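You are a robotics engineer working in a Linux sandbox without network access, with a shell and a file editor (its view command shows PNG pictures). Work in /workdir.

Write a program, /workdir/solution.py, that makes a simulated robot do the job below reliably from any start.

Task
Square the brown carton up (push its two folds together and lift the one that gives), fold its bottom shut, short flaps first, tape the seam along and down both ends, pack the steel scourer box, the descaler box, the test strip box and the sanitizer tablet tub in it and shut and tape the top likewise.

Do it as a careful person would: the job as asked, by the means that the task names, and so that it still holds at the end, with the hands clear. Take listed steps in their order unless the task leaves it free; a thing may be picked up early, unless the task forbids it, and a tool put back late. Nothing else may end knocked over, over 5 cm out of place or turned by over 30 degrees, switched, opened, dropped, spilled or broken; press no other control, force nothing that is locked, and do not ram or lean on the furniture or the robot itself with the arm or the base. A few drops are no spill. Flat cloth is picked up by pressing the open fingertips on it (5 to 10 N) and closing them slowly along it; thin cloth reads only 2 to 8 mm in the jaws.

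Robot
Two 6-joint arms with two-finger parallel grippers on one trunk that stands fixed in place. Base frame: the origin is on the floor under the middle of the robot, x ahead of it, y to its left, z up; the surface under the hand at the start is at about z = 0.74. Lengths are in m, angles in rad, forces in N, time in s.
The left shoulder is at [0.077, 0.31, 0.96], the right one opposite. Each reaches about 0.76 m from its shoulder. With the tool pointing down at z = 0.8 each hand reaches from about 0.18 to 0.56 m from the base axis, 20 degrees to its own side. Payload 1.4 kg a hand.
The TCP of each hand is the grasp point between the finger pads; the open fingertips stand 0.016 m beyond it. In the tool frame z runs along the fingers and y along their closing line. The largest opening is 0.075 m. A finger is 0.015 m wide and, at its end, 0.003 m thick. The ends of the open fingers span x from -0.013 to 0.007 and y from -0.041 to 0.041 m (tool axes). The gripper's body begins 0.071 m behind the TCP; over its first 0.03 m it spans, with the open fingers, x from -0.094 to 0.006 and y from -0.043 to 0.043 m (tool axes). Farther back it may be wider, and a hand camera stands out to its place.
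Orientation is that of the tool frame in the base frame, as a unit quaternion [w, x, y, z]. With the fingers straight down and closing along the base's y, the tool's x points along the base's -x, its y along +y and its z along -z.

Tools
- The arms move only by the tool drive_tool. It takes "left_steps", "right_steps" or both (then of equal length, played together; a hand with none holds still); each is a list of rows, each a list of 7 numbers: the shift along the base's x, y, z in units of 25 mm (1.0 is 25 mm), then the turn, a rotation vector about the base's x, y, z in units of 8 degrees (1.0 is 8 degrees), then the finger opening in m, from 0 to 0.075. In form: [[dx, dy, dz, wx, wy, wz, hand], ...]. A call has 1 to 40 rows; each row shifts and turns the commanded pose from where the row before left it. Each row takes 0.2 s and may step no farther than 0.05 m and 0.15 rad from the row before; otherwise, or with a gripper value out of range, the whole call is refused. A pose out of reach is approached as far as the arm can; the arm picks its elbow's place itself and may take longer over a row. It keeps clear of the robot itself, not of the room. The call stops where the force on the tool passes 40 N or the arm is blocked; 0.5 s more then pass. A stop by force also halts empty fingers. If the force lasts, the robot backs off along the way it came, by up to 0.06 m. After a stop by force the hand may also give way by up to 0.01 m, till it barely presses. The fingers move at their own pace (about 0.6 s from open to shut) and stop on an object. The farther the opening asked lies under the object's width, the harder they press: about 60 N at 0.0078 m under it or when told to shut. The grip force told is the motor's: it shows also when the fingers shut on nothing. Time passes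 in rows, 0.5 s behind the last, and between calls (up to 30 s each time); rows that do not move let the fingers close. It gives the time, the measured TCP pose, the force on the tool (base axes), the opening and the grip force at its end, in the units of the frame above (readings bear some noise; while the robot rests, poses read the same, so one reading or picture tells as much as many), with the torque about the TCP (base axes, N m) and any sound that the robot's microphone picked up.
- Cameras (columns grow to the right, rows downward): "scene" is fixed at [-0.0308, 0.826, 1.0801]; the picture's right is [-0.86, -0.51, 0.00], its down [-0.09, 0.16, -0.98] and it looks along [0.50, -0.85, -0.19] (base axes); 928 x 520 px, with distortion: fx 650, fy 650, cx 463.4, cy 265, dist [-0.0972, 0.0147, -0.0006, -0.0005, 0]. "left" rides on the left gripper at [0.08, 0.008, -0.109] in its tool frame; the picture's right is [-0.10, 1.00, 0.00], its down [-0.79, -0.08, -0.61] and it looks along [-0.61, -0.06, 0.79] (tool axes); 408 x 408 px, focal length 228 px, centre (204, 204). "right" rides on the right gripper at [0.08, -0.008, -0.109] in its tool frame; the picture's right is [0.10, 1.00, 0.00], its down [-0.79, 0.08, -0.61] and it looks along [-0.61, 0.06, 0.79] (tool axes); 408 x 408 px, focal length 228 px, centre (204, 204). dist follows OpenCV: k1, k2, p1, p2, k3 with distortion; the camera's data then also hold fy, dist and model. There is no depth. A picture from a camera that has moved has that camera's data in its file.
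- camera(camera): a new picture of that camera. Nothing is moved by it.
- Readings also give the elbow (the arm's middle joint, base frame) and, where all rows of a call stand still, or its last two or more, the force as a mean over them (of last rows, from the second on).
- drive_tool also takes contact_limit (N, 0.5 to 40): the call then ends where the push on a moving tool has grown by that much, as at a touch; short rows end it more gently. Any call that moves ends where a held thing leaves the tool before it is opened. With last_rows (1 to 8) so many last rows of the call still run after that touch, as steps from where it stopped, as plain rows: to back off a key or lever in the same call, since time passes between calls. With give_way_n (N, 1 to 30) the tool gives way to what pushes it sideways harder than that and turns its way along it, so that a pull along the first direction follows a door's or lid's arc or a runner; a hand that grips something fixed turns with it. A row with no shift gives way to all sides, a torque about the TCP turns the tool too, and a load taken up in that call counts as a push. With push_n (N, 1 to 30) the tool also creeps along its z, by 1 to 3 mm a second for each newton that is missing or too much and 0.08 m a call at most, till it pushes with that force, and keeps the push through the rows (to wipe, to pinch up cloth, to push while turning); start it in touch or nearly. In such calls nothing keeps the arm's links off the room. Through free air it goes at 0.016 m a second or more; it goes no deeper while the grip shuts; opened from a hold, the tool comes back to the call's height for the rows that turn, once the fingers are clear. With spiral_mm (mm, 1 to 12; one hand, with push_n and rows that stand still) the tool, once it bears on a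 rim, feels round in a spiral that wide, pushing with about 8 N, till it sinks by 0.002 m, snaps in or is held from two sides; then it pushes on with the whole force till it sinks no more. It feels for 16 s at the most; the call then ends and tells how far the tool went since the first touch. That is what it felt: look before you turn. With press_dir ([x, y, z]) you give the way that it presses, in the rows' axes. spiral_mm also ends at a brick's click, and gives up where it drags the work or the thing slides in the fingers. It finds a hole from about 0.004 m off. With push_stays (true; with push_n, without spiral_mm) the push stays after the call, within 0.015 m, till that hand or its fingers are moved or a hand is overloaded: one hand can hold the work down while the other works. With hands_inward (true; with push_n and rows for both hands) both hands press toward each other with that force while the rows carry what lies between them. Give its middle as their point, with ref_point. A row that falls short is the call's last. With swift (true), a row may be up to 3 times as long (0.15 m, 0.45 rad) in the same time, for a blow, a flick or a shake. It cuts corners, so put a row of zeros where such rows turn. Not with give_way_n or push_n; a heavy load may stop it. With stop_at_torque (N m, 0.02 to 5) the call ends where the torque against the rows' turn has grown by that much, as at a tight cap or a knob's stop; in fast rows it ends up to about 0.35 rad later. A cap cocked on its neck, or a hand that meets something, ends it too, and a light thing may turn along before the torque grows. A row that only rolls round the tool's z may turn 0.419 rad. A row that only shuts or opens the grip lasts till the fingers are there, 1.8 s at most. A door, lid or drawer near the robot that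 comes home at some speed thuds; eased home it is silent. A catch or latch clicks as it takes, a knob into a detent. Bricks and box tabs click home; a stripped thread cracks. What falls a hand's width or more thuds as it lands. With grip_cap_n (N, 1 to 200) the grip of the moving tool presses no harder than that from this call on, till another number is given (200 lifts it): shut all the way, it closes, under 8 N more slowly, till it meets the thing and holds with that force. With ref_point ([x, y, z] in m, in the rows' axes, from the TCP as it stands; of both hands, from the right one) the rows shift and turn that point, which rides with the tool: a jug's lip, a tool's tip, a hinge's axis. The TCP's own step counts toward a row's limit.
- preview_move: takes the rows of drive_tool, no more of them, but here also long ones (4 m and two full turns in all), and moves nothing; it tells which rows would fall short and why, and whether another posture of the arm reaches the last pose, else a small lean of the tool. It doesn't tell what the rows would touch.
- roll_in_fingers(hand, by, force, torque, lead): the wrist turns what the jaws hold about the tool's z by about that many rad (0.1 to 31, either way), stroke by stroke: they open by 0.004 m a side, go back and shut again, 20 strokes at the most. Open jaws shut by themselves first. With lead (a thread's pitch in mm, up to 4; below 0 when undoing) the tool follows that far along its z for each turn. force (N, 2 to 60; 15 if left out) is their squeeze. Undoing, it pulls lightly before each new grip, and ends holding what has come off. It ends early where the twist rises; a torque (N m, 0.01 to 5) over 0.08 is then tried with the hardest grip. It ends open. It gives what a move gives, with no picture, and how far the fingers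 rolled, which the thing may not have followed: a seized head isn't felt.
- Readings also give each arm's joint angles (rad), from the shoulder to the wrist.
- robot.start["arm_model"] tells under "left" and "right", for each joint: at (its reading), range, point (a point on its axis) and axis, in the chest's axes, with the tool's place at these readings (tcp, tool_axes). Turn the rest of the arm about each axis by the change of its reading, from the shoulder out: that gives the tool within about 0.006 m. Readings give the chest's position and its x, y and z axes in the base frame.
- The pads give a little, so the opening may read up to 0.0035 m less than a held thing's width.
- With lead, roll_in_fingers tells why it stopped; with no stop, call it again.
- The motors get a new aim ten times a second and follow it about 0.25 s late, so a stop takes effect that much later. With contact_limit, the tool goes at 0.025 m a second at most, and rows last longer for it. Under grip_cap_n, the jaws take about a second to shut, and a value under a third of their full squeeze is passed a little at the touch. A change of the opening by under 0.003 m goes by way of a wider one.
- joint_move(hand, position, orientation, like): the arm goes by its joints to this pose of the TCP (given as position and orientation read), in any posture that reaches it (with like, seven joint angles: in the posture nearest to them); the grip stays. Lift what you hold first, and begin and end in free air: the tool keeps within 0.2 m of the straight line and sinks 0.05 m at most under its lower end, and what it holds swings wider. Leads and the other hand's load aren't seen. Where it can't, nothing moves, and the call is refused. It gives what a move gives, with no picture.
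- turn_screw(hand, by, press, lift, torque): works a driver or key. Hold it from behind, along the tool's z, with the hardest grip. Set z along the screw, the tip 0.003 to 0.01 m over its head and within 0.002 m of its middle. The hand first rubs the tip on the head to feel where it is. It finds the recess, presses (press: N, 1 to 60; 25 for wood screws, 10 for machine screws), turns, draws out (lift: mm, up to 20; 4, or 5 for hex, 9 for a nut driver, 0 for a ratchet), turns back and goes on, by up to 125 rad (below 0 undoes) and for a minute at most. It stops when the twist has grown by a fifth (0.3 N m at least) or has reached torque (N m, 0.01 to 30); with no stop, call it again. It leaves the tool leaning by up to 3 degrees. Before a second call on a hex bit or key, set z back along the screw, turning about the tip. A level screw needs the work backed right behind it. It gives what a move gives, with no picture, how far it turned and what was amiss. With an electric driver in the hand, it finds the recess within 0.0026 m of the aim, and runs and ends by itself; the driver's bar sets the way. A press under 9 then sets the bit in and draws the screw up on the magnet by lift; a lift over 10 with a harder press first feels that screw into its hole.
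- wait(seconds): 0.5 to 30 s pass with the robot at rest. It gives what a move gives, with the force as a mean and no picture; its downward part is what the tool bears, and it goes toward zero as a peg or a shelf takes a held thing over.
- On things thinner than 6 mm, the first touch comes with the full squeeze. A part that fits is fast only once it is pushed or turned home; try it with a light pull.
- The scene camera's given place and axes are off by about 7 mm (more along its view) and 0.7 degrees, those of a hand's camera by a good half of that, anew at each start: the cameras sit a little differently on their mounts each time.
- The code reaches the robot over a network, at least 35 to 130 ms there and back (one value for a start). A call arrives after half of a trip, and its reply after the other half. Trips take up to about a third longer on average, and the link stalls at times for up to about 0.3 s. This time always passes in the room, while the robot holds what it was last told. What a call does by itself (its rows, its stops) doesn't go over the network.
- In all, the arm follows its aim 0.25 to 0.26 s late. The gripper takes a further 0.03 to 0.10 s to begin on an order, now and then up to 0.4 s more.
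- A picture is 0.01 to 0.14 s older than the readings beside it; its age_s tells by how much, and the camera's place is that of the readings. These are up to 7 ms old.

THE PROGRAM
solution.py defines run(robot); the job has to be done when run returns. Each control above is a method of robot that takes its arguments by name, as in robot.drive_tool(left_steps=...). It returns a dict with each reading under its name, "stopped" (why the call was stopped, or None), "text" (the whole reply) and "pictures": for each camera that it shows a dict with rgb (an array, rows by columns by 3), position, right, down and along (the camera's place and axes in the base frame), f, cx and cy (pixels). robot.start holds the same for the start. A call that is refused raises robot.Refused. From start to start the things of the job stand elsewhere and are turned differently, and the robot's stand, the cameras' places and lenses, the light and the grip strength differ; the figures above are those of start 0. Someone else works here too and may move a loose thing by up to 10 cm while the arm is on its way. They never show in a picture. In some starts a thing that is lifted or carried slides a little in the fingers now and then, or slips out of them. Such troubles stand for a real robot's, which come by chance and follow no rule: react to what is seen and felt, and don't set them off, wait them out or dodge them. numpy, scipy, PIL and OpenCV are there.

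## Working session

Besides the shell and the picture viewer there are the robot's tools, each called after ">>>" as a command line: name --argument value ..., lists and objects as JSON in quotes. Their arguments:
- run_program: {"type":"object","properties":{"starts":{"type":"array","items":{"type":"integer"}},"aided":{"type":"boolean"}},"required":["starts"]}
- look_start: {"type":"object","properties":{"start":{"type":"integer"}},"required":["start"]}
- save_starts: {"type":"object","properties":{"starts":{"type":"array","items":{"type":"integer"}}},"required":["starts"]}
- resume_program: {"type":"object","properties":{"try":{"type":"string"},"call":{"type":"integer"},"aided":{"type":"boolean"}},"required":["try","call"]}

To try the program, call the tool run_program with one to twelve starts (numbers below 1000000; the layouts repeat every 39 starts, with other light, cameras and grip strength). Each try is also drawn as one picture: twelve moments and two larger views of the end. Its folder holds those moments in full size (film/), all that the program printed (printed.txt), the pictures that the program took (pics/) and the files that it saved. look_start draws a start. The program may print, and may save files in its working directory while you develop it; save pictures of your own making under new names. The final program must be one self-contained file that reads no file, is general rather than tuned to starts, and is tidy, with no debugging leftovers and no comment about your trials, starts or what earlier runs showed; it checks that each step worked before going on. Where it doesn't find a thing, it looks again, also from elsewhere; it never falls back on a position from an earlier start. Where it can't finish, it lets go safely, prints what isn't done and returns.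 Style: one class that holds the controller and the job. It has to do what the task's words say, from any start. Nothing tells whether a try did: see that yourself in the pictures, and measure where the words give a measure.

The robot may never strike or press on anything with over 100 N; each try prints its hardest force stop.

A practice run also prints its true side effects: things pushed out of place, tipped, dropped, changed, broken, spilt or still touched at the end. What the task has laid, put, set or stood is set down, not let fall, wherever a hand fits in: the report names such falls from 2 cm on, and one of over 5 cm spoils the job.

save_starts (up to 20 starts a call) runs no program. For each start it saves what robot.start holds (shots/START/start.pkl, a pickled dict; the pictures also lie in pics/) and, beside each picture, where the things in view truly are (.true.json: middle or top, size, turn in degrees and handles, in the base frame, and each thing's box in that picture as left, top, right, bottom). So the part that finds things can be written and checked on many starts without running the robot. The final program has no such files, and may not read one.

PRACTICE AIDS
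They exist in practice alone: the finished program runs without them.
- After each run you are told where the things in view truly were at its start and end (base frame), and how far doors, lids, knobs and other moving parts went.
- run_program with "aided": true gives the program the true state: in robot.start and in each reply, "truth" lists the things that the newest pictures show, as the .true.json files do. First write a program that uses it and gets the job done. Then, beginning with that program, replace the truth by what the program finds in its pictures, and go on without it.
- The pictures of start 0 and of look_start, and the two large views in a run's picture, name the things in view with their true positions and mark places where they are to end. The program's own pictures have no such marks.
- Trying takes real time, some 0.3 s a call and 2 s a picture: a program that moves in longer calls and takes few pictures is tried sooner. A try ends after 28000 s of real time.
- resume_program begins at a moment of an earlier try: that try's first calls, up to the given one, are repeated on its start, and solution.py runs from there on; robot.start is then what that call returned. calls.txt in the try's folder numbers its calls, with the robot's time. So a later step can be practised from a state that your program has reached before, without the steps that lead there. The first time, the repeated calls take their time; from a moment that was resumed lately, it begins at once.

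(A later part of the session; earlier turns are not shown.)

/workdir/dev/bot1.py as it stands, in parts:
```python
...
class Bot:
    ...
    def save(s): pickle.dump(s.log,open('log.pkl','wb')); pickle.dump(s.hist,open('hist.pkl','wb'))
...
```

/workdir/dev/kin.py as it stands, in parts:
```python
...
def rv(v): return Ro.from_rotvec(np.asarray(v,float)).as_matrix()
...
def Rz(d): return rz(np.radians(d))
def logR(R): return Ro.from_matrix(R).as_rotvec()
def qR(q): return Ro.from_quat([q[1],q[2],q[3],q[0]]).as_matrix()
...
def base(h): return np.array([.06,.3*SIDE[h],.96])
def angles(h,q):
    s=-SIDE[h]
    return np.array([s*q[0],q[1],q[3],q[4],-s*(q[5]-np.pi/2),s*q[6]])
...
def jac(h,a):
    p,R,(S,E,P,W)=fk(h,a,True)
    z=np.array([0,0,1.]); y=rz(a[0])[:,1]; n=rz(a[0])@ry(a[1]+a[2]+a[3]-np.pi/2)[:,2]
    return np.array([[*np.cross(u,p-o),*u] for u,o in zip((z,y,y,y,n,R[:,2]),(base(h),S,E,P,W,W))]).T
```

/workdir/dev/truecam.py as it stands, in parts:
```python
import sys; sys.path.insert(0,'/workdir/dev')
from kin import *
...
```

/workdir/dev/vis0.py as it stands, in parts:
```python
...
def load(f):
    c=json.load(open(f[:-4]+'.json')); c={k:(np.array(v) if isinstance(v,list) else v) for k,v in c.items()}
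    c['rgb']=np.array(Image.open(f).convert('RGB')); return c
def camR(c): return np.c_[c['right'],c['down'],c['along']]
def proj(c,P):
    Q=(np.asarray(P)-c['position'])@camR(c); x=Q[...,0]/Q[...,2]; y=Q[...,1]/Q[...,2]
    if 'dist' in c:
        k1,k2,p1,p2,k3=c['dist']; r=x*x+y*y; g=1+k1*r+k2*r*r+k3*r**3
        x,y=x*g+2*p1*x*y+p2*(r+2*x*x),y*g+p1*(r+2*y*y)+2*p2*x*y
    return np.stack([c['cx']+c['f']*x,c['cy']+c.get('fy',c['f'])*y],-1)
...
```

View /workdir/tmp/a.png

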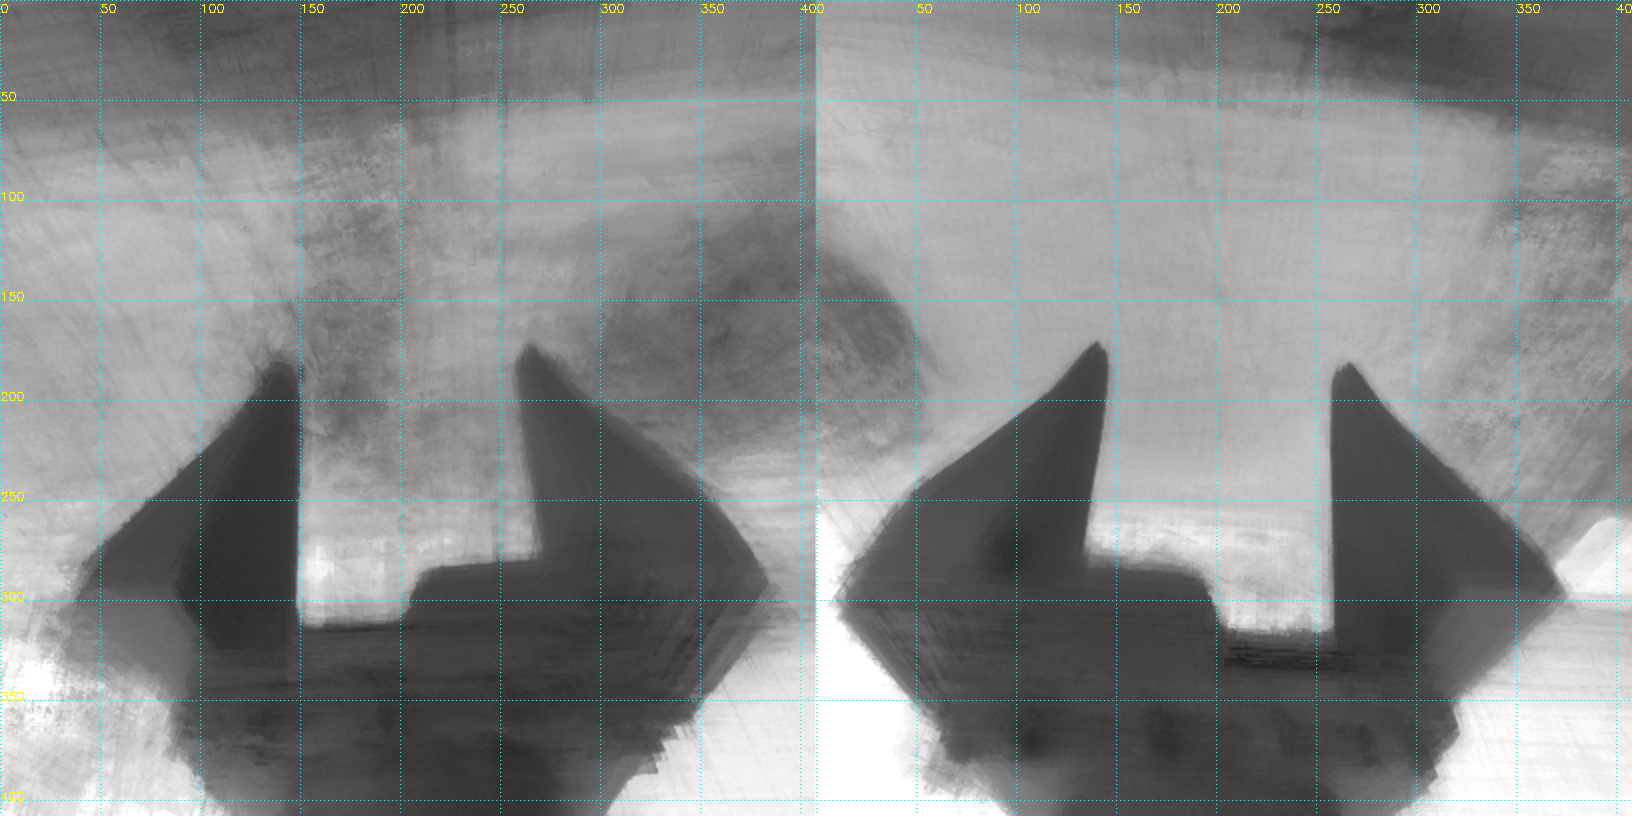

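View /workdir/tmp/b.png

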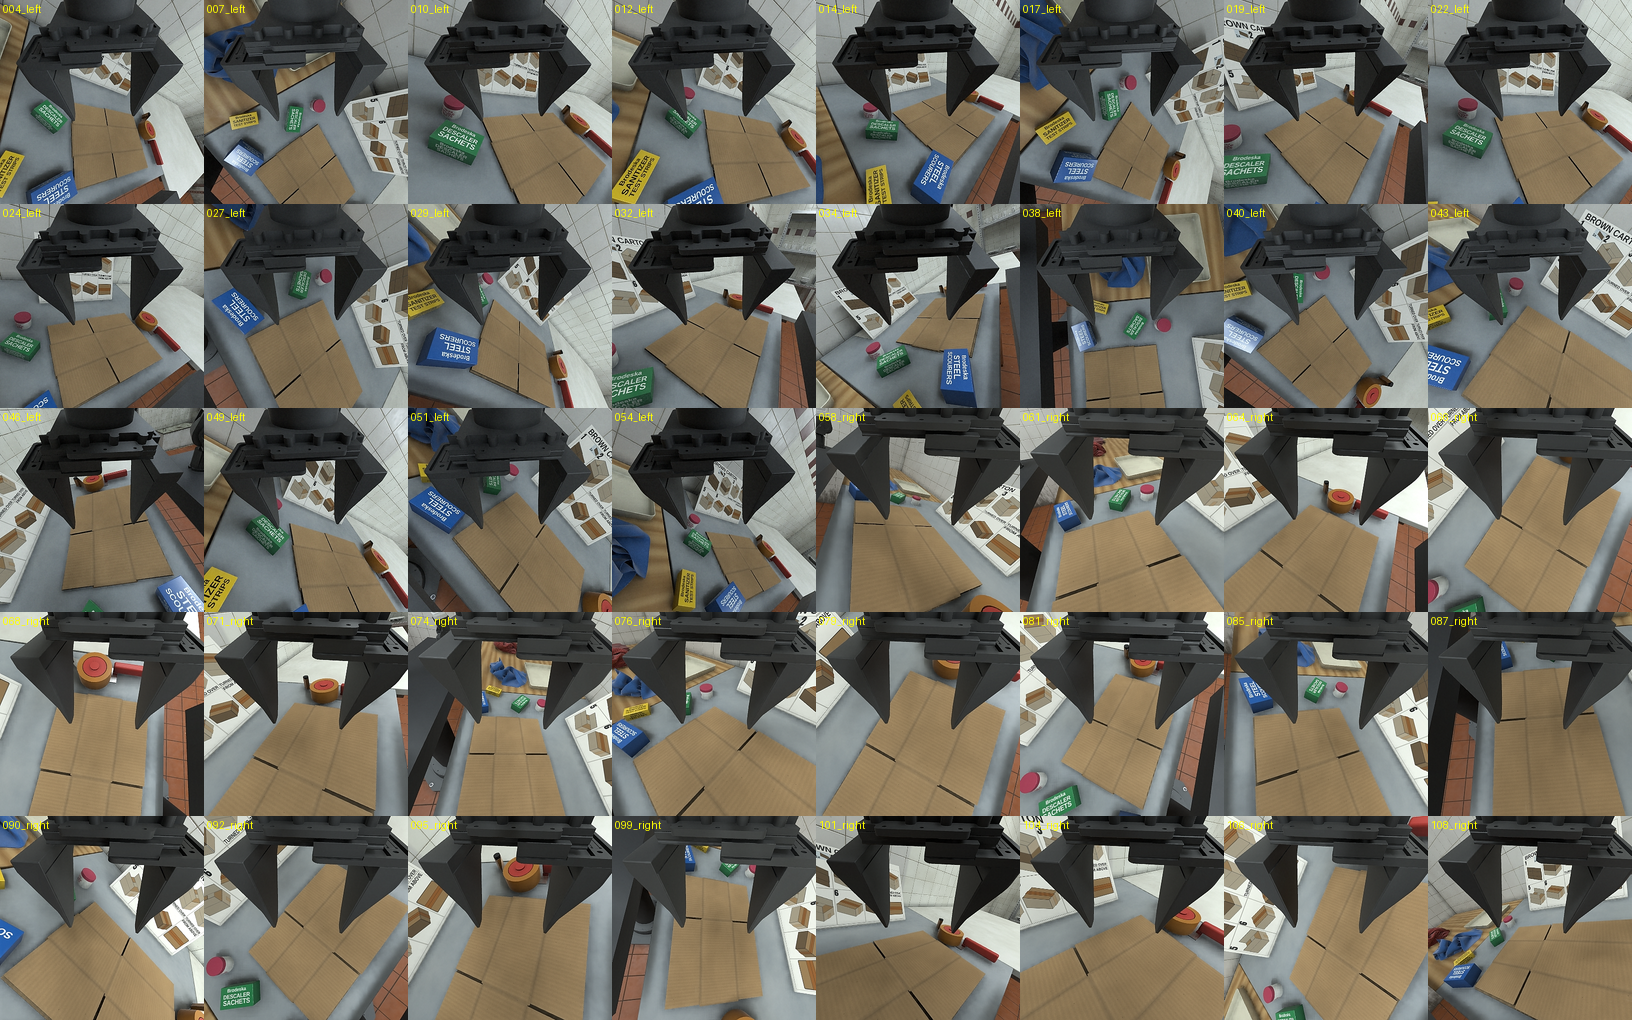

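```bash
cd /workdir; cat > dev/sil.py <<'E'
import sys; sys.path.insert(0,'/workdir/dev')
from kin import *
from vis0 import *
from scipy.optimize import least_squares
from scipy.ndimage import map_coordinates
import itertools
S8=np.array(list(itertools.product((0,1.),repeat=3)))
def slab(o,a,b,c): return np.array(o)+S8@np.array([a,b,c])
def flat(P=dict(ua=-.12,uc=.29,s=.003,vl=.1415,vs=.1375)):
    ua,uc,s,vl,vs=[P[k] for k in('ua','uc','s','vl','vs')]
    B=[]
    def pan(u0,u1,z0,z1,v):
        B.append(slab([u0,-.055,z0],[u1-u0,0,z1-z0],[0,.11,0],[0,0,.0035]))
        B.append(slab([u0+s,-v,z0],[u1-u0-2*s,0,z1-z0],[0,2*v,0],[0,0,.0035]))
    pan(ua,.12,0,0,vl); pan(.12,uc,0,.006,vs); pan(ua,.05,.004,.010,vs); pan(.05,uc,.010,.010,vl)
    return np.array(B)
def hand_mask(c,h):
    m=np.zeros((408,408),np.uint8)
    P=np.array([(142,165),(110,195),(45,243),(2,300),(60,408),(340,408),(385,298),(272,176),(252,180),(252,300),(205,300),(195,272),(143,268),(151,185)],float)
    if h=='left': P[:,0]=407-P[:,0]
    Q=np.c_[(P-204)/227.7,np.ones(len(P))]
    cv2.fillPoly(m,[np.int32(Q[:,:2]*c['f']+[c['cx'],c['cy']])],1)
    return cv2.dilate(m,np.ones((7,7),np.uint8))
def outline(c,B,step=5):
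    uv=proj(c,B); H,W=c['rgb'].shape[:2]; m=np.zeros((2*H,2*W),np.uint8); hs=[]
    for q in uv:
        i=cv2.convexHull(q.astype(np.float32),returnPoints=False)[:,0]; hs.append(i); cv2.fillConvexPoly(m,np.int32(np.round((q[i]*2)*16)),1,8,4)
    I=[];N=[]
    for k,(q,i) in enumerate(zip(uv,hs)):
        for a,b in zip(i,np.roll(i,-1)):
            d=q[b]-q[a]; L=np.linalg.norm(d); n=min(80,int(L/step))
            if n<1: continue
            for f in (np.arange(n)+.5)/n: I.append((k,a,b,f)); N.append((d[1]/L,-d[0]/L))
    I=np.array(I);N=np.array(N); p=proj(c,pts(B,I))
    ok=(p>3).all(1)&(p[:,0]<W-4)&(p[:,1]<H-4)
    I,N,p=I[ok],N[ok],p[ok]
    t=np.int32(np.round((p+N*.8)*2)); t2=np.int32(np.round((p+N*2.5)*2)); ok=(m[t[:,1],t[:,0]]==0)&(m[t2[:,1],t2[:,0]]==0)
    return I[ok],N[ok],p[ok]
def pts(B,I):
    k,a,b=I[:,:3].astype(int).T; return B[k,a]+I[:,3:]*(B[k,b]-B[k,a])
def score(c):
    f=c['rgb'].astype(np.float32); return (f[...,0]-f[...,2])/(f.sum(2)/3+25)
def edges(S,mask,p,N,rng):
    t=np.arange(-rng-2,rng+2.1,.5); q=p[:,None]+N[:,None]*t[:,None]
    v=map_coordinates(S,[q[...,1],q[...,0]],order=1,mode='nearest'); m=map_coordinates(mask,[q[...,1],q[...,0]],order=0,cval=1)
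    g=v[:,:-6]-v[:,6:]; g[(m[:,:-6]|m[:,6:])>0]=0; g[v[:,6:]>.22]=0; tt=t[3:-3]
    j=np.argmax(g*np.exp(-.5*(tt/rng/1.5)**2),1); r=np.arange(len(p)); G=g[r,j]
    w=np.clip(g-.5*G[:,None],0,None)*(np.abs(tt-tt[j][:,None])<=2.5)
    return (w*tt).sum(1)/(w.sum(1)+1e-9),(G>.25)&(np.abs(tt[j])<rng)
def moved(c,x):
    d=dict(c); d['position']=np.array(c['position'])+x[:3]; d['right'],d['down'],d['along']=(rv(x[3:6])@camR(c)).T; return d
def fit(c,h,B):
    S=score(c); mask=hand_mask(c,h); x=np.zeros(6)
    for rng in (25,15,8,4,3):
        d=moved(c,x); I,N,p=outline(d,B); t,ok=edges(S,mask,p,N,rng); P=pts(B,I[ok]); N=N[ok]; q=p[ok]+N*t[ok,None]
        f=lambda x: np.r_[((proj(moved(c,x),P)-q)*N).sum(1),x[:3]/(.03 if rng<10 else .003),x[3:]/.1]
        r=least_squares(f,x,loss='cauchy' if rng<20 else 'soft_l1',f_scale=max(.7,rng/6)); x=r.x
    C=np.linalg.inv(r.jac.T@r.jac)*.25
    return x,C,np.median(np.abs(r.fun[:-6])),len(P),(P,N,q)
def draw(c,B,q=None,sc=2):
    im=cv2.resize(c['rgb'],None,fx=sc,fy=sc,interpolation=cv2.INTER_CUBIC); I,N,p=outline(c,B,2)
    for u in p: cv2.circle(im,tuple(np.int32(u*sc+sc/2)),1,(0,255,0),-1)
    if q is not None:
        for u in q: cv2.circle(im,tuple(np.int32(u*sc+sc/2)),1,(255,0,255),-1)
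    return im
E
cat > tmp/cal.py <<'E'
import sys; sys.path.insert(0,'/workdir/dev')
from sil import *
ALL={}
for s in (8,3,5):
    L=pickle.load(open(f'runs/017_start{s}/log.pkl','rb')); T=[t for o in L for t in o['truth'] if t['name']=='brown carton'][0]
    B=flat()@Rz(T['yaw']).T+[*T['centre'][:2],.74]; ims=[]; ALL[s]=[]
    for o in L:
        h=o['hand']; c={k:(np.array(v) if isinstance(v,(list,tuple)) else v) for k,v in o['pictures'][h].items()}
        x,C,e,n,obs=fit(c,h,B); st=o['state']; p=np.array(st[h+'_position']); R=qR(st[h+'_orientation']); a=angles(h,st[h+'_joint angles'])
        dp=c['position']+x[:3]+rv(x[3:])@(p-c['position'])-p
        if s==8: print(h[0],np.round(np.degrees(a)),'dp',np.round(dp*1e3),'dR tool',np.round(np.degrees(R.T@x[3:]),1),'sd',np.round(np.sqrt(np.diag(C)[:3].sum())*1e3,1),round(e,2),n)
        ims.append(draw(moved(c,x),B,obs[2])); c.pop('rgb'); ALL[s].append(dict(h=h,c=c,x=x,C=C,e=e,n=n,obs=obs,a=a,p=p,R=R,fo=o['fo'][h],F=st[h+'_wrist_force'],M=st[h+'_ft_torque']))
    if s==8: Image.fromarray(np.vstack([np.hstack(ims[1:3]),np.hstack(ims[21:23])])).save('tmp/a.png')
    print(s,[(d['c']['f'],d['c']['cx'],d['c']['cy'],np.round(d['R'].T@(d['c']['position']-d['p']),4),np.round(d['R'].T@d['c']['along'],3)) for d in (ALL[s][0],ALL[s][-1])])
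pickle.dump(ALL,open('tmp/cal.pkl','wb'))
E
python3 tmp/cal.py
```

```text
l [-22.  31.  69.  76. -40. -16.] dp [3. 9. 4.] dR tool [ 0.6 -0.4  0.1] sd 2.7 0.09 93
l [ -5.  33.  68.  80. -44. -62.] dp [-4.  9.  4.] dR tool [0.9 0.4 0.7] sd 4.7 0.16 89
l [-31.  28.  91.  39. -24. -14.] dp [2. 9. 5.] dR tool [ 0.7  0.3 -0.6] sd 1.4 0.14 100
l [-27.  12. 106.  41. -23. -28.] dp [-1.  7.  6.] dR tool [0.6 0.3 0.1] sd 1.5 0.15 111
l [-38.   1. 112.  45. -10.  -4.] dp [ -7. -35.  25.] dR tool [-8.2  4.7  0.5] sd 4.6 0.24 71
l [ -4.  34.  88.  70. -53. -29.] dp [ 3. 10.  2.] dR tool [0.8 0.  0.5] sd 1.8 0.12 100
l [-44.  29.  71.  61. -15.  -2.] dp [2. 6. 5.] dR tool [ 0.7  0.  -0.5] sd 1.6 0.12 115
l [-39.  21.  93.  41. -15. -21.] dp [-1.  7.  5.] dR tool [0.4 0.5 0. ] sd 1.6 0.14 105
l [-53.  29.  56.  73.  -7. -34.] dp [-0.  5.  5.] dR tool [ 0.6 -0.  -0.1] sd 2.3 0.18 146
l [ -38.    5.  123.   17.  -21. -105.] dp [-7.  7.  2.] dR tool [-0.4  0.6  0.4] sd 3.9 0.12 138
l [-34. -11. 144.   4. -28. -62.] dp [-4.  9.  3.] dR tool [ 0.1  0.6 -0.2] sd 1.8 0.13 109
l [-47.  24.  84.  47. -13.   3.] dp [3. 5. 7.] dR tool [ 0.7 -0.2 -0.7] sd 1.6 0.13 112
l [-58. -12. 128.  32.  17.   4.] dp [-3.  7. 10.] dR tool [ 1.3  0.5 -0.5] sd 2.8 0.13 80
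l [ -16.   20.   75.   78.  -30. -107.] dp [-4.  2. 10.] dR tool [-0.   0.2  0.3] sd 8.0 0.11 93
l [-21.  40.  63.  68. -47. -74.] dp [ 2. 11.  3.] dR tool [ 0.3  0.6 -0.5] sd 2.0 0.09 124
l [-45.  33.  74.  55.  -5. -79.] dp [-5.  7.  2.] dR tool [0.5 0.7 0.1] sd 10.5 0.14 147
l [-54.  42.  49.  73.   5.  35.] dp [0. 2. 5.] dR tool [ 0.6 -0.7 -0.7] sd 2.4 0.24 121
l [-23.  14. 116.  22. -31. -28.] dp [-14.  12.  13.] dR tool [-0.5 -0.3 -0.2] sd 8.0 0.12 83
l [ -54.   13.  109.   27.   -5. -101.] dp [-4.  8.  1.] dR tool [-0.1  0.6  0.2] sd 1.9 0.13 134
l [  1.   3. 113.  56. -43.  13.] dp [-32. -12.   3.] dR tool [-6.1 -5.3  5.5] sd 4.8 0.61 53
r [ -40.  -14.  134.   47.   31. -100.] dp [12. 19. -5.] dR tool [-2.5 -1.9  1.5] sd 2.2 0.15 130
r [ 16.  23.  87.  67.   9. -52.] dp [ -1.   6. -12.] dR tool [-3.2 -0.3 -0.2] sd 1.3 0.07 135
r [  9.   8.  94.  76. -12.  75.] dp [  3.  -3. -12.] dR tool [ 2.5  2.4 -1.3] sd 2.1 0.06 99
r [-3. 29. 81. 78. 18. 60.] dp [ 4.  1. -8.] dR tool [1.1 2.2 0.4] sd 1.6 0.08 135
r [-23.  22.  87.  81.  16.  62.] dp [ 7.  5. -8.] dR tool [1.5 2.6 0.4] sd 3.9 0.09 113
r [  9.  -6. 122.  48.  -9.  80.] dp [  3.  -5. -14.] dR tool [ 3.1  2.  -0.9] sd 1.3 0.06 113
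r [ 12.  -4.  93.  79.  -1. -69.] dp [ -1.   4. -15.] dR tool [-3.4 -0.9 -0.1] sd 3.4 0.07 101
r [ 17.  13. 102.  56.   4. -23.] dp [  1.   2. -12.] dR tool [-2.4  1.9 -0.1] sd 1.4 0.05 119
r [-12.  33.  81.  76.  14.  55.] dp [ 5.  3. -7.] dR tool [0.9 2.5 0. ] sd 1.4 0.08 121
r [12.  5. 93. 77. 10. 83.] dp [  7.  -4. -10.] dR tool [3.3 2.  0.2] sd 3.5 0.14 132
r [ 37.   5. 106.  58. -19. -28.] dp [  4.  -4. -17.] dR tool [-3.3  1.7 -1.3] sd 1.6 0.07 128
r [ 24.  15. 102.  71. -18. -55.] dp [ -2.  -0. -14.] dR tool [-3.2 -0.4 -0.8] sd 3.1 0.05 86
r [ 53.  38.  78.  77. -34.  31.] dp [  9. -12. -15.] dR tool [ 0.1  2.9 -1.5] sd 2.5 0.13 147
r [-0. 26. 82. 80. 19. 52.] dp [ 6.  2. -9.] dR tool [0.9 2.5 0.4] sd 1.4 0.07 122
r [-21.   3. 122.  46.  18.  55.] dp [  5.   6. -10.] dR tool [1.3 2.8 0.3] sd 2.4 0.06 110
r [ 28. -13. 119.  65. -26. -54.] dp [  2.  -2. -19.] dR tool [-3.7  0.  -1.5] sd 2.9 0.1 107
r [ 43.   9. 105.  73. -35.  90.] dp [  8. -13. -10.] dR tool [ 3.1  1.8 -2.2] sd 2.4 0.05 98
r [  8.  14. 102.  54. -13.  50.] dp [  1.  -6. -11.] dR tool [ 0.7  3.1 -1.3] sd 13.1 0.07 88
r [-27.  19. 107.  62.  38.  29.] dp [13.  7. -3.] dR tool [-0.7  1.9  1. ] sd 1.6 0.07 105
r [-23.  -1. 116.  65.  30. -40.] dp [ 8. 14. -5.] dR tool [-2.5 -0.5  1.2] sd 2.2 0.09 89
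8 [(227.7, 204.0, 204.0, array([ 0.0805,  0.0065, -0.1091]), array([-0.61 , -0.059,  0.79 ])), (227.7, 204.0, 204.0, array([ 0.0796, -0.008 , -0.1098]), array([-0.607,  0.063,  0.792]))]
3 [(227.7, 204.0, 204.0, array([ 0.0798,  0.0081, -0.1095]), array([-0.607, -0.058,  0.793])), (227.7, 204.0, 204.0, array([ 0.0795, -0.0074, -0.1097]), array([-0.612,  0.058,  0.788]))]
5 [(227.7, 204.0, 204.0, array([ 0.0805,  0.0071, -0.1089]), array([-0.611, -0.054,  0.789])), (227.7, 204.0, 204.0, array([ 0.08  , -0.0082, -0.1104]), array([-0.608,  0.064,  0.791]))]
```

```bash
cd /workdir; cat > tmp/cal2.py <<'E'
import sys; sys.path.insert(0,'/workdir/dev')
from sil import *
ALL=pickle.load(open('tmp/cal.pkl','rb'))
def grav(h,a):
    p,R,(S,E,P,W)=fk(h,a,True); z=np.array([0,0,1.]); y=rz(a[0])[:,1]; n=rz(a[0])@ry(a[1]+a[2]+a[3]-np.pi/2)[:,2]
    ms=[((S+E)/2,1.,1),((E+P)/2,1.,2),((P+W)/2,.45,3),(W+R@[.005,0,.04],1.,5)]
    return np.array([sum(np.cross(c-o,[0,0,-9.81*m])@u for c,m,k in ms if k>=j) for j,(u,o) in enumerate(zip((z,y,y,y,n,R[:,2]),(base(h),S,E,P,W,W)))])
def model(d,t,mode):
    h=d['h']; a=d['a']; g=d['g']
    da=t[:6].copy()
    if 'f' in mode: da+=t[12:18]*g
    if 'b' in mode: da+=t[18:24]*d['fo']/FR
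    if 's' in mode: da+=t[24:30]*(a-[0,.2,1.7,1,0,0])
    p0,R0_=fk(h,a); p1,R1=fk(h,a+da); c=d['c']
    pl=d['R'].T@(c['position']-d['p'])+t[6:9]; Rl=rv(t[9:12])@d['R'].T@camR(c)
    p=d['p']+p1-p0; R=R1@R0_.T@d['R']
    return np.r_[p+R@pl-c['position'],logR(R@Rl@camR(c).T)]
FR=np.radians([.3,.9,.9,1.4,.3,1.0])
for s,D in ALL.items():
  for h in SIDE:
    E=[d for d in D if d['h']==h and d['e']<.2 and np.abs(d['x'][3:]).max()<.11]
    for d in E: d['g']=grav(h,d['a']); d['W']=np.linalg.cholesky(np.linalg.inv(d['C']+np.diag([.0003]*3+[.001]*3)**2)).T
    for mode in ('','f','b','fb','s'):
        sd=np.r_[[.04]*6,[.003]*3,[.005]*3,[.01]*6,[.01]*6,[.02]*6]
        f=lambda t: np.r_[np.concatenate([d['W']@(model(d,t,mode)-d['x']) for d in E]),t/sd]
        r=least_squares(f,np.zeros(30),loss='soft_l1',f_scale=1.5); t=r.x
        rr=np.array([model(d,t,mode)-d['x'] for d in E])
        print(s,h[0],len(E),f'{mode:3s} cost {r.cost:5.0f}','off',np.round(np.degrees(t[:6]),1),'cam',np.round(t[6:9]*1e3,1),np.round(np.degrees(t[9:12]),1),*[np.round(np.degrees(t[k:k+6]),2) for m,k in(('f',12),('b',18),('s',24)) if m in mode],'res',np.round(np.median(np.linalg.norm(rr[:,:3],axis=1))*1e3,1),np.round(np.degrees(np.median(np.linalg.norm(rr[:,3:],axis=1))),2))
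print(np.round([d['g'] for d in E[:5]],2))
E
python3 tmp/cal2.py
```

```text
8 l 17     cost   131 off [ 0.5  0.3  0.7 -0.9 -1.2  0.3] cam [  0.6   1.1 -10. ] [-0.5 -0.3 -0. ] res 2.9 0.57
8 l 17 f   cost   117 off [ 0.5 -0.3 -0.1 -0.8 -1.4  0.3] cam [ 0.   1.6 -8.3] [-0.4 -0.2 -0. ] [0.   0.04 0.16 0.43 0.99 0.17] res 2.4 0.52
8 l 17 b   cost    59 off [ 0.4  0.3  0.5 -0.7 -1.1  0.2] cam [  0.    1.8 -10.2] [-0.3 -0.2 -0. ] [-0.13 -0.07 -0.04 -0.11 -0.11 -0.21] res 2.4 0.31
8 l 17 fb  cost    49 off [ 0.4 -0.1 -0.6 -0.6 -1.2  0.2] cam [-0.2  2.  -9.4] [-0.3 -0.1 -0. ] [-0.    0.04  0.19  0.22  0.61  0.14] [-0.14 -0.06 -0.01 -0.1  -0.1  -0.2 ] res 2.4 0.19
8 l 17 s   cost   109 off [ 0.4  0.1  0.5 -0.6 -1.5  0.3] cam [ 0.5  1.3 -8.8] [-0.4 -0.2 -0. ] [-0.26  0.11 -0.25 -0.53 -0.51 -0.15] res 2.6 0.49
8 r 20     cost   471 off [-1.2  1.9 -3.4  4.3  2.  -1.5] cam [-3.4  4.  19.7] [ 0.3 -0.4 -0.1] res 4.3 0.45
8 r 20 f   cost   339 off [-1.1  3.5 -2.5  4.3  2.1 -1.5] cam [-3.2  3.9 18.6] [ 0.4 -0.3 -0.1] [-0.   -0.21 -0.27  1.39  0.04  0.28] res 3.8 0.5
8 r 20 b   cost   311 off [-1.2  1.9 -3.8  4.9  2.  -1.5] cam [-3.7  3.1 20.9] [ 0.1 -0.4 -0.1] [-0.16 -0.15  0.05 -0.33 -0.11 -0.19] res 4.2 0.33
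8 r 20 fb  cost   251 off [-1.2  3.2 -2.8  4.8  2.  -1.5] cam [-3.5  3.9 20.5] [ 0.3 -0.3 -0.1] [ 0.   -0.19 -0.23  0.31  0.22 -0.14] [-0.16 -0.05  0.01 -0.29 -0.12 -0.17] res 3.4 0.43
8 r 20 s   cost   285 off [-1.1  2.3 -4.   4.9  2.  -1.4] cam [-3.6  3.3 19.7] [ 0.3 -0.3 -0.1] [-0.4  -1.65 -0.26 -1.49 -0.19 -0.12] res 4.0 0.54
3 l 17     cost   141 off [-0.1  0.2  0.9 -1.1  1.2  0.8] cam [ 6.2 -1.1 -2.9] [-0.4 -0.4  0. ] res 3.2 0.56
3 l 17 f   cost   119 off [-0.5 -0.  -0.2 -1.3  2.   0.5] cam [ 5.4  0.4 -4.4] [-0.1 -0.3 -0. ] [-0.    0.04  0.24  0.43 -1.87  0.19] res 2.3 0.45
3 l 17 b   cost   117 off [-0.2  0.4  0.7 -0.9  1.3  0.7] cam [ 6.5 -0.4 -3.1] [-0.3 -0.4  0. ] [-0.09  0.02 -0.02 -0.11  0.02 -0.08] res 3.1 0.54
3 l 17 fb  cost    86 off [-0.7  0.1 -1.5 -1.1  2.2  0.4] cam [ 5.4  1.5 -4.8] [ 0.1 -0.3 -0. ] [-0.    0.05  0.42  0.24 -2.46  0.17] [-0.14 -0.04 -0.   -0.06 -0.08 -0.08] res 2.5 0.41
3 l 17 s   cost   122 off [-0.4  0.3  0.9 -1.2  1.7  0.6] cam [ 5.9 -0.  -4.1] [-0.3 -0.4 -0. ] [ 0.01 -0.06 -0.27 -0.55  0.65  0.08] res 2.7 0.44
3 r 19     cost   536 off [-0.2  2.4 -4.1  4.8 -1.3 -3.3] cam [ 1.9  8.8 12.9] [ 0.5  0.4 -0.1] res 5.9 0.49
3 r 19 f   cost   388 off [ 0.2  4.7 -4.7  4.1 -1.5 -2.9] cam [1.1 5.8 8.8] [ 0.3  0.6 -0.1] [ 0.   -0.35  0.22 -0.05 -0.39  0.07] res 5.3 0.5
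3 r 19 b   cost   432 off [ 0.1  2.5 -4.7  5.4 -1.5 -3. ] cam [ 1.1  6.6 14.3] [ 0.2  0.5 -0.1] [-0.21 -0.17  0.15 -0.2  -0.03 -0.14] res 6.0 0.45
3 r 19 fb  cost   317 off [ 0.2  4.7 -4.6  4.5 -1.5 -2.8] cam [ 0.8  5.1 10.7] [ 0.1  0.6 -0.1] [ 0.   -0.36  0.1  -0.04 -0.48 -0.15] [-0.22 -0.1  -0.07 -0.21 -0.04 -0.16] res 4.5 0.51
3 r 19 s   cost   335 off [ 0.2  2.9 -5.   5.7 -1.4 -3. ] cam [ 1.2  5.7 13.5] [ 0.3  0.4 -0.1] [-0.49 -2.53 -0.43 -1.72  0.11 -0.03] res 5.6 0.45
5 l 18     cost   222 off [ 0.5  0.2 -0.5  1.8 -0.2  3.5] cam [ 0.2 -0.9  1.2] [-0.7  0.1  0.1] res 3.7 0.59
5 l 18 f   cost   164 off [ 0.5  0.8  2.   1.4 -0.1  3.5] cam [ 1.  -1.4 -0.3] [-0.8 -0.   0.1] [ 0.   -0.03 -0.53  1.43 -1.42 -0.03] res 3.7 0.59
5 l 18 b   cost   139 off [ 0.5  0.2 -0.3  1.6 -0.2  3.5] cam [-0.1 -0.5  0.9] [-0.6  0.1  0.1] [-0.15 -0.05  0.08 -0.07 -0.04 -0.24] res 4.5 0.59
5 l 18 fb  cost   105 off [ 0.4  0.5 -0.4  1.3 -0.   3.4] cam [ 0.5 -0.7 -1. ] [-0.6 -0.   0. ] [-0.    0.01 -0.04  0.93 -1.5  -0.12] [-0.16 -0.03  0.12  0.01 -0.09 -0.21] res 3.8 0.44
5 l 18 s   cost   152 off [ 0.4  0.6 -0.8  1.9 -0.2  3.5] cam [ 1.2 -1.   0.2] [-0.7 -0.   0. ] [-0.19  0.02  0.35 -0.31  0.34 -0.14] res 3.4 0.51
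5 r 19     cost   246 off [ 0.4  0.4 -0.9  1.  -1.9 -1.1] cam [-2.2  1.1  4.6] [ 0.6 -0.3 -0. ] res 3.4 0.48
5 r 19 f   cost   216 off [ 0.3  1.1 -0.1  0.8 -1.9 -1.1] cam [-1.8  1.1  3.8] [ 0.5 -0.4 -0. ] [ 0.   -0.05 -0.19  0.61 -0.87  0.59] res 3.0 0.41
5 r 19 b   cost   174 off [ 0.4  0.4 -0.7  0.8 -2.  -1.1] cam [-2.5  0.8  3.6] [ 0.3 -0.2 -0. ] [-0.05 -0.12 -0.05 -0.16  0.08 -0.22] res 2.8 0.44
5 r 19 fb  cost   157 off [ 0.4  1.1  2.1  0.7 -2.  -1.1] cam [-2.   0.9  3. ] [ 0.4 -0.3 -0. ] [ 0.   -0.06 -0.59  0.69 -0.7  -0.1 ] [-0.07 -0.14 -0.06 -0.1   0.07 -0.19] res 3.1 0.39
5 r 19 s   cost   185 off [ 0.3  0.7 -1.1  1.  -2.  -1. ] cam [-2.   0.7  4. ] [ 0.4 -0.3 -0. ] [ 0.02 -0.31 -0.05 -0.58  0.23 -0.25] res 2.9 0.45
[[ 0.    6.36  4.3  -0.12 -0.31 -0.02]
 [ 0.    7.08  5.34  0.55  0.11 -0.03]
 [ 0.    6.47  5.12  0.35 -0.12 -0.02]
 [ 0.    4.33  5.24  0.67 -0.03  0.02]
 [ 0.    4.19  5.43  0.61 -0.06 -0.02]]
```

```bash
cd /workdir; cat > tmp/cal3.py <<'E'
import sys; sys.path.insert(0,'/workdir/dev')
from sil import *
exec(open('tmp/cal2.py').read().split('FR=')[0].split("import *")[1])
FR=np.radians([.3,.9,.9,1.4,.3,1.0])
for s,D in ALL.items():
  for h in SIDE:
    E=[d for d in D if d['h']==h and d['e']<.2 and np.abs(d['x'][3:]).max()<.11]
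    for d in E: d['g']=grav(h,d['a'])
    for mode in ('bF','bFC','fbFC','fbFCK','sbFCK'):
        sd=np.r_[[.04]*6,[.005]*3,[.005]*3,[.004]*6,[.01]*6,[.02]*6,.05,.01,.01,.05]
        def f(t):
            out=[]
            for d in E:
                c=moved(d['c'],model(d,t,mode)); 
                if 'F' in mode: c['f']=c['f']*(1+t[30])
                if 'C' in mode: c['cx']+=228*t[31]; c['cy']+=228*t[32]
                if 'K' in mode: c['dist']=[t[33],0,0,0,0]
                P,N,q=d['obs']; out.append(((proj(c,P[::3])-q[::3])*N[::3]).sum(1)*2)
            return np.r_[np.concatenate(out),t/sd]
        r=least_squares(f,np.zeros(34),loss='soft_l1',f_scale=1.5,x_scale=sd); t=r.x
        print(s,h[0],f'{mode:5s} {r.cost:4.0f}','off',np.round(np.degrees(t[:6]),1),'cam',np.round(t[6:9]*1e3,1),np.round(np.degrees(t[9:12]),1),*[np.round(np.degrees(t[k:k+6]),2) for m,k in(('f',12),('b',18),('s',24)) if m in mode],np.round(t[30:],3),'res',np.round(np.median(np.abs(r.fun[:-34]))/2,2))
E
python3 tmp/cal3.py | tr -s ' '
```

```text
8 l bF 289 off [ 0.3 1. -0.3 -0.3 -1.1 0.2] cam [ 2. 2.8 -12.3] [-0.2 -0.3 -0.1] [-0.13 -0.07 -0.01 -0.1 -0.06 -0.22] [0.003 0. 0. 0. ] res 0.32
8 l bFC 284 off [ 0.4 1. -0.4 -0.2 -1.1 0.3] cam [ 2.4 2.3 -12.1] [-0.1 -0.3 -0. ] [-0.12 -0.07 -0.02 -0.1 -0.05 -0.22] [ 0.004 -0.004 -0.001 0. ] res 0.31
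8 l fbFC 262 off [ 0.3 0.6 -1.4 -0.4 -1.1 0.2] cam [ 1.1 2.1 -10.1] [-0.1 -0.2 -0. ] [0. 0.02 0.25 0.01 0.36 0.03] [-0.13 -0.07 -0.01 -0.09 -0.06 -0.19] [-0. -0.003 -0.002 0. ] res 0.25
8 l fbFCK 262 off [ 0.3 0.6 -1.4 -0.3 -1.1 0.2] cam [ 1.2 2.1 -10.3] [-0.1 -0.1 -0. ] [-0. 0.02 0.26 0. 0.33 0.03] [-0.13 -0.07 -0.01 -0.09 -0.06 -0.19] [ 0. -0.004 -0.004 0.002] res 0.25
8 l sbFCK 266 off [ 0.5 0.6 0.4 -0.8 -1.2 0.3] cam [ 2.1 1.1 -12.2] [-0.2 -0.4 -0.1] [-0.13 -0.09 -0.01 -0.1 -0.05 -0.2 ] [ 0.06 -0.05 -0.09 0.14 0.02 -0.03] [ 0.003 -0.004 0.001 -0. ] res 0.27
8 r bF 1713 off [-1.4 0.5 -1.8 3.5 2.1 -1.8] cam [-6.3 1. 20.1] [-0.3 -0.3 -0. ] [-0.3 -0.15 0.01 -0.3 -0.08 -0.24] [0.001 0. 0. 0. ] res 0.82
8 r bFC 1650 off [-1.4 0.5 -1.9 3.6 2.1 -1.7] cam [-5.4 1.3 17.3] [ 0. -0.9 -0. ] [-0.3 -0.12 0.02 -0.29 -0.05 -0.25] [ 0.008 -0.007 0.015 0. ] res 0.74
8 r fbFC 1356 off [-1.3 1.5 -0.8 3.8 2.1 -1.6] cam [-2. 3.8 15.3] [ 0.4 -1.3 0. ] [ 0. -0.1 -0.32 0.84 -0.49 -0.2 ] [-0.32 -0.04 0.03 -0.2 -0.08 -0.19] [ 0.016 -0.006 0.02 0. ] res 0.63
8 r fbFCK 1195 off [-1.4 1.3 -1. 3.6 2.2 -1.9] cam [-8.7 3.6 23.5] [-0. -2.7 0. ] [-0. -0.1 -0.23 0.88 -0.53 -0.17] [-0.32 -0.04 0.04 -0.16 -0.07 -0.19] [-0.005 -0.001 0.043 -0.045] res 0.7
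8 r sbFCK 911 off [-1.1 2.5 -3.3 4.1 2.1 -1.8] cam [-3.3 2.9 14.1] [-0.1 -2. -0. ] [-0.05 -0.06 0.03 -0.07 -0.03 -0.21] [-1.27 -2.63 -1.37 -1.68 -0.1 0.1 ] [ 0.009 0.001 0.029 -0.026] res 0.56
3 l bF 350 off [-0. 0.5 0.4 -0.5 1.2 1. ] cam [ 8.5 0.3 -4.7] [-0.2 -0.4 -0.1] [-0.09 0.03 0.02 -0.11 -0.02 -0.2 ] [0.012 0. 0. 0. ] res 0.39
3 l bFC 346 off [-0.1 0.5 0.4 -0.6 1.2 1. ] cam [ 8. 0.6 -4. ] [-0.3 -0.2 -0.1] [-0.1 0.03 0.02 -0.11 -0.02 -0.2 ] [ 0.01 0.004 -0.003 0. ] res 0.38
3 l fbFC 316 off [-0.3 0.3 -1. -0.6 1.6 0.7] cam [ 6.7 2. -2.6] [-0.2 -0.1 -0.1] [-0. 0.02 0.25 0.24 -0.58 0.02] [-0.12 -0.01 0.03 -0.08 -0.05 -0.17] [ 0.005 0.005 -0.006 0. ] res 0.35
3 l fbFCK 312 off [-0.4 0.4 -1.1 -0.6 1.6 0.7] cam [ 6.9 2. -3.3] [-0.1 0.3 -0.1] [ 0. 0.02 0.26 0.28 -0.71 0.03] [-0.13 -0.01 0.02 -0.08 -0.06 -0.15] [ 0.006 0.002 -0.011 0.007] res 0.36
3 l sbFCK 326 off [-0.2 0.7 0.3 -0.8 1.4 1. ] cam [ 8.5 0.9 -6. ] [-0.2 -0.1 -0.1] [-0.11 0.03 0.03 -0.1 -0.02 -0.19] [ 0.05 -0.21 -0.11 -0.06 0.35 0.17] [ 0.011 0.003 -0.006 0.005] res 0.38
3 r bF 2847 off [-0.5 0.5 -2.4 4.1 -1.3 -3.9] cam [-4.3 1. 16.6] [-0.8 0.8 -0. ] [-0.3 -0.37 0.03 -0.29 0.03 -0.46] [-0.009 0. 0. 0. ] res 1.41
3 r bFC 2812 off [-0.5 0.5 -2.7 4.4 -1.3 -3.8] cam [-2.9 0.3 13.5] [-0.6 0.2 -0. ] [-0.27 -0.34 0.04 -0.29 0.03 -0.47] [ 0.001 -0.008 0.016 0. ] res 1.47
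3 r fbFC 1448 off [-0.2 1.6 -2.9 3. -1.3 -3.3] cam [-0.2 7.1 5.5] [ 0.5 -0.3 -0. ] [ 0. -0.2 0.32 0.26 -2.84 -0.24] [-0.31 -0.05 -0.07 -0.13 -0.06 -0.13] [ 0.009 -0.004 0.022 0. ] res 0.65
3 r fbFCK 1363 off [-0.2 1.3 -2.3 2.8 -1.3 -3.4] cam [-4.7 7.1 10.9] [ 0.3 -1.1 -0.1] [-0. -0.2 0.27 0.27 -3.01 -0.25] [-0.34 -0.09 -0.07 -0.11 -0.05 -0.17] [-0.004 -0.004 0.035 -0.031] res 0.69
3 r sbFCK 1062 off [ 0. 2.3 -3. 4.1 -1.2 -3.5] cam [-0.9 5.8 10.1] [ 0.2 -0.9 -0.1] [-0.2 -0.17 -0.05 -0.05 -0.01 -0.35] [-1.18 -3.03 -1.47 -1.89 0.71 0.41] [-0.004 -0.003 0.022 -0.024] res 0.57
5 l bF 569 off [ 0.8 -0.6 0.8 0.9 -0.6 3.9] cam [-0. -1.6 3.3] [-0.8 0. 0.1] [-0.25 -0.11 -0.02 -0.04 -0.12 -0.28] [-0.002 0. 0. 0. ] res 0.52
5 l bFC 545 off [ 0.9 -0.6 0.8 1. -0.6 4.1] cam [ 1.1 -1.8 1.3] [-0.4 -0.3 0.1] [-0.27 -0.09 -0.02 -0.05 -0.12 -0.27] [ 0.004 -0.008 0.009 0. ] res 0.5
5 l fbFC 307 off [ 0.5 0.9 0.5 1.4 -0.1 3.7] cam [ 2.1 -0.4 -2.2] [-0.5 -0.2 0. ] [-0. -0.02 -0.26 1.08 -1.58 0.01] [-0.23 -0.01 0.05 -0. -0.12 -0.17] [ 0.004 -0.002 0.002 0. ] res 0.27
5 l fbFCK 306 off [ 0.4 1. 0.4 1.4 -0.1 3.7] cam [ 2.2 -0.4 -2.7] [-0.5 -0. 0. ] [-0. -0.02 -0.26 1.09 -1.59 0. ] [-0.24 -0.01 0.06 -0. -0.12 -0.17] [ 0.005 -0.003 0. 0.004] res 0.26
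5 l sbFCK 280 off [ 0.5 1.4 -1.5 2.1 -0.3 3.8] cam [ 4.3 -1.3 -6.4] [-0.7 -0.1 0. ] [-0.19 -0.05 -0. -0.04 -0.11 -0.21] [-0.25 0.34 0.85 0.52 0.51 0.1 ] [ 0.012 -0.002 0.002 0.004] res 0.33
5 r bF 764 off [ 0.4 -0.2 0.2 0.2 -1.9 -1.2] cam [-4.2 1.4 3.1] [0.5 0.1 0.1] [ 0.03 -0.14 -0.06 -0.16 0.2 -0.22] [0. 0. 0. 0.] res 0.51
5 r bFC 741 off [ 0.4 -0.2 0.2 0.1 -1.9 -1. ] cam [-4.5 0.9 3.9] [ 0.7 -0.1 0.1] [ 0.05 -0.14 -0.07 -0.17 0.21 -0.22] [-0.003 -0.007 0.002 0. ] res 0.49
5 r fbFC 625 off [ 0.4 1.2 2.9 0.5 -1.9 -1. ] cam [-2.4 0. 0.9] [ 0.5 -0.4 0. ] [ 0. -0.05 -0.76 0.84 -1.28 -0.14] [-0.12 -0.22 -0.08 -0.09 0.02 -0.14] [ 0.002 -0.004 0.002 0. ] res 0.42
5 r fbFCK 587 off [ 0.4 1.1 2.7 0.5 -1.9 -0.9] cam [-3.7 1. 4.1] [ 0.6 -1. 0. ] [ 0. -0.04 -0.73 0.8 -1.13 -0.12] [-0.09 -0.21 -0.08 -0.11 0.03 -0.16] [-0.005 -0.005 0.012 -0.014] res 0.39
5 r sbFCK 514 off [ 0.5 0.9 -1.4 1.1 -1.9 -0.9] cam [-1.9 0.7 1.4] [ 0.5 -0.9 -0. ] [-0.03 -0.17 -0.1 -0.09 0.06 -0.13] [-0.24 0.79 0.85 0.12 0.17 -0.03] [ 0.004 -0.004 0.013 -0.009] res 0.4
```

```bash
cd /workdir
python3 - <<'E'
import json,glob,numpy as np,pickle
np.set_printoptions(precision=2,suppress=True,linewidth=200)
LAY={}
for s in range(39):
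    T={}
    for f in glob.glob(f'shots/{s}/pics/*.true.json'):
        for t in json.load(open(f))['things']: T[t['name']]=t
    c=T['brown carton']; y=np.radians(c['yaw']); u=np.array([np.cos(y),np.sin(y)]); v=np.array([-u[1],u[0]]); o=np.array(c['centre'][:2]); m=o+.085*u
    L=lambda n: (np.array([(np.array(T[n]['centre'][:2])-m)@u,(np.array(T[n]['centre'][:2])-m)@v]),round((T[n]['yaw']-c['yaw']-90+180)%360-180)) if n in T else None
    g=T.get('red tape gun'); LAY[s]=T
    print(s,m,c['yaw'],'gun',g and (np.array(g['centre'][:2]),g['yaw']),'tub',np.array(T['sanitizer tablet tub']['centre'][:2]),'|',*[L(n)[0] for n in('steel scourer box','descaler box','test strip box','sanitizer tablet tub')], g and L('red tape gun')[0],[n for n in T if 'leaf' in n or 'sheet' in n])
pickle.dump(LAY,open('tmp/lay.pkl','wb'))
E
```

```text
0 [ 0.49 -0.2 ] -90.0 gun None tub [0.71 0.07] | [-0.29 -0.15] [-0.31  0.12] [-0.29 -0.02] [-0.27  0.22] None []
1 [ 0.37 -0.21] -77.0 gun (array([ 0.4 , -0.48]), 1.0) tub [0.57 0.07] | [-0.34 -0.05] [-0.27  0.11] [-0.37  0.1 ] [-0.23  0.27] [ 0.27 -0.03] []Traceback (most recent call last):
  File "<stdin>", line 8, in <module>
KeyError: 'brown carton'
```

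```bash
cd /workdir; cat tmp/tab2.py | head -40; python3 - <<'E'
import json,glob
T={}
for f in glob.glob(f'shots/2/pics/*.true.json'):
    for t in json.load(open(f))['things']: T[t['name']]=t
print(list(T))
E
```

```text
import json,pickle,glob,sys
import numpy as np
for s in map(int,sys.argv[1:]):
    T={}
    for c in ('scene','left','right'):
        for t in json.load(open(f'shots/{s}/pics/000_{c}.true.json'))['things']:
            T[t['name']]=t
    print('---',s)
    for n,t in sorted(T.items()):
        if 'towel' in n: continue
        t=dict(t); t.pop('box',None); t.pop('name'); print(n,t)
['steel scourer box', 'brown carton inside', 'descaler box', 'test strip box', 'sanitizer tablet tub', 'brown carton back wall', 'blue tea towel', 'brown carton back bottom flap', 'brown carton right wall', 'brown carton right bottom flap', 'brown carton front bottom flap', 'brown carton back top flap', 'brown carton left wall', 'brown carton left bottom flap', 'brown carton front top flap', 'brown carton left top flap']
```

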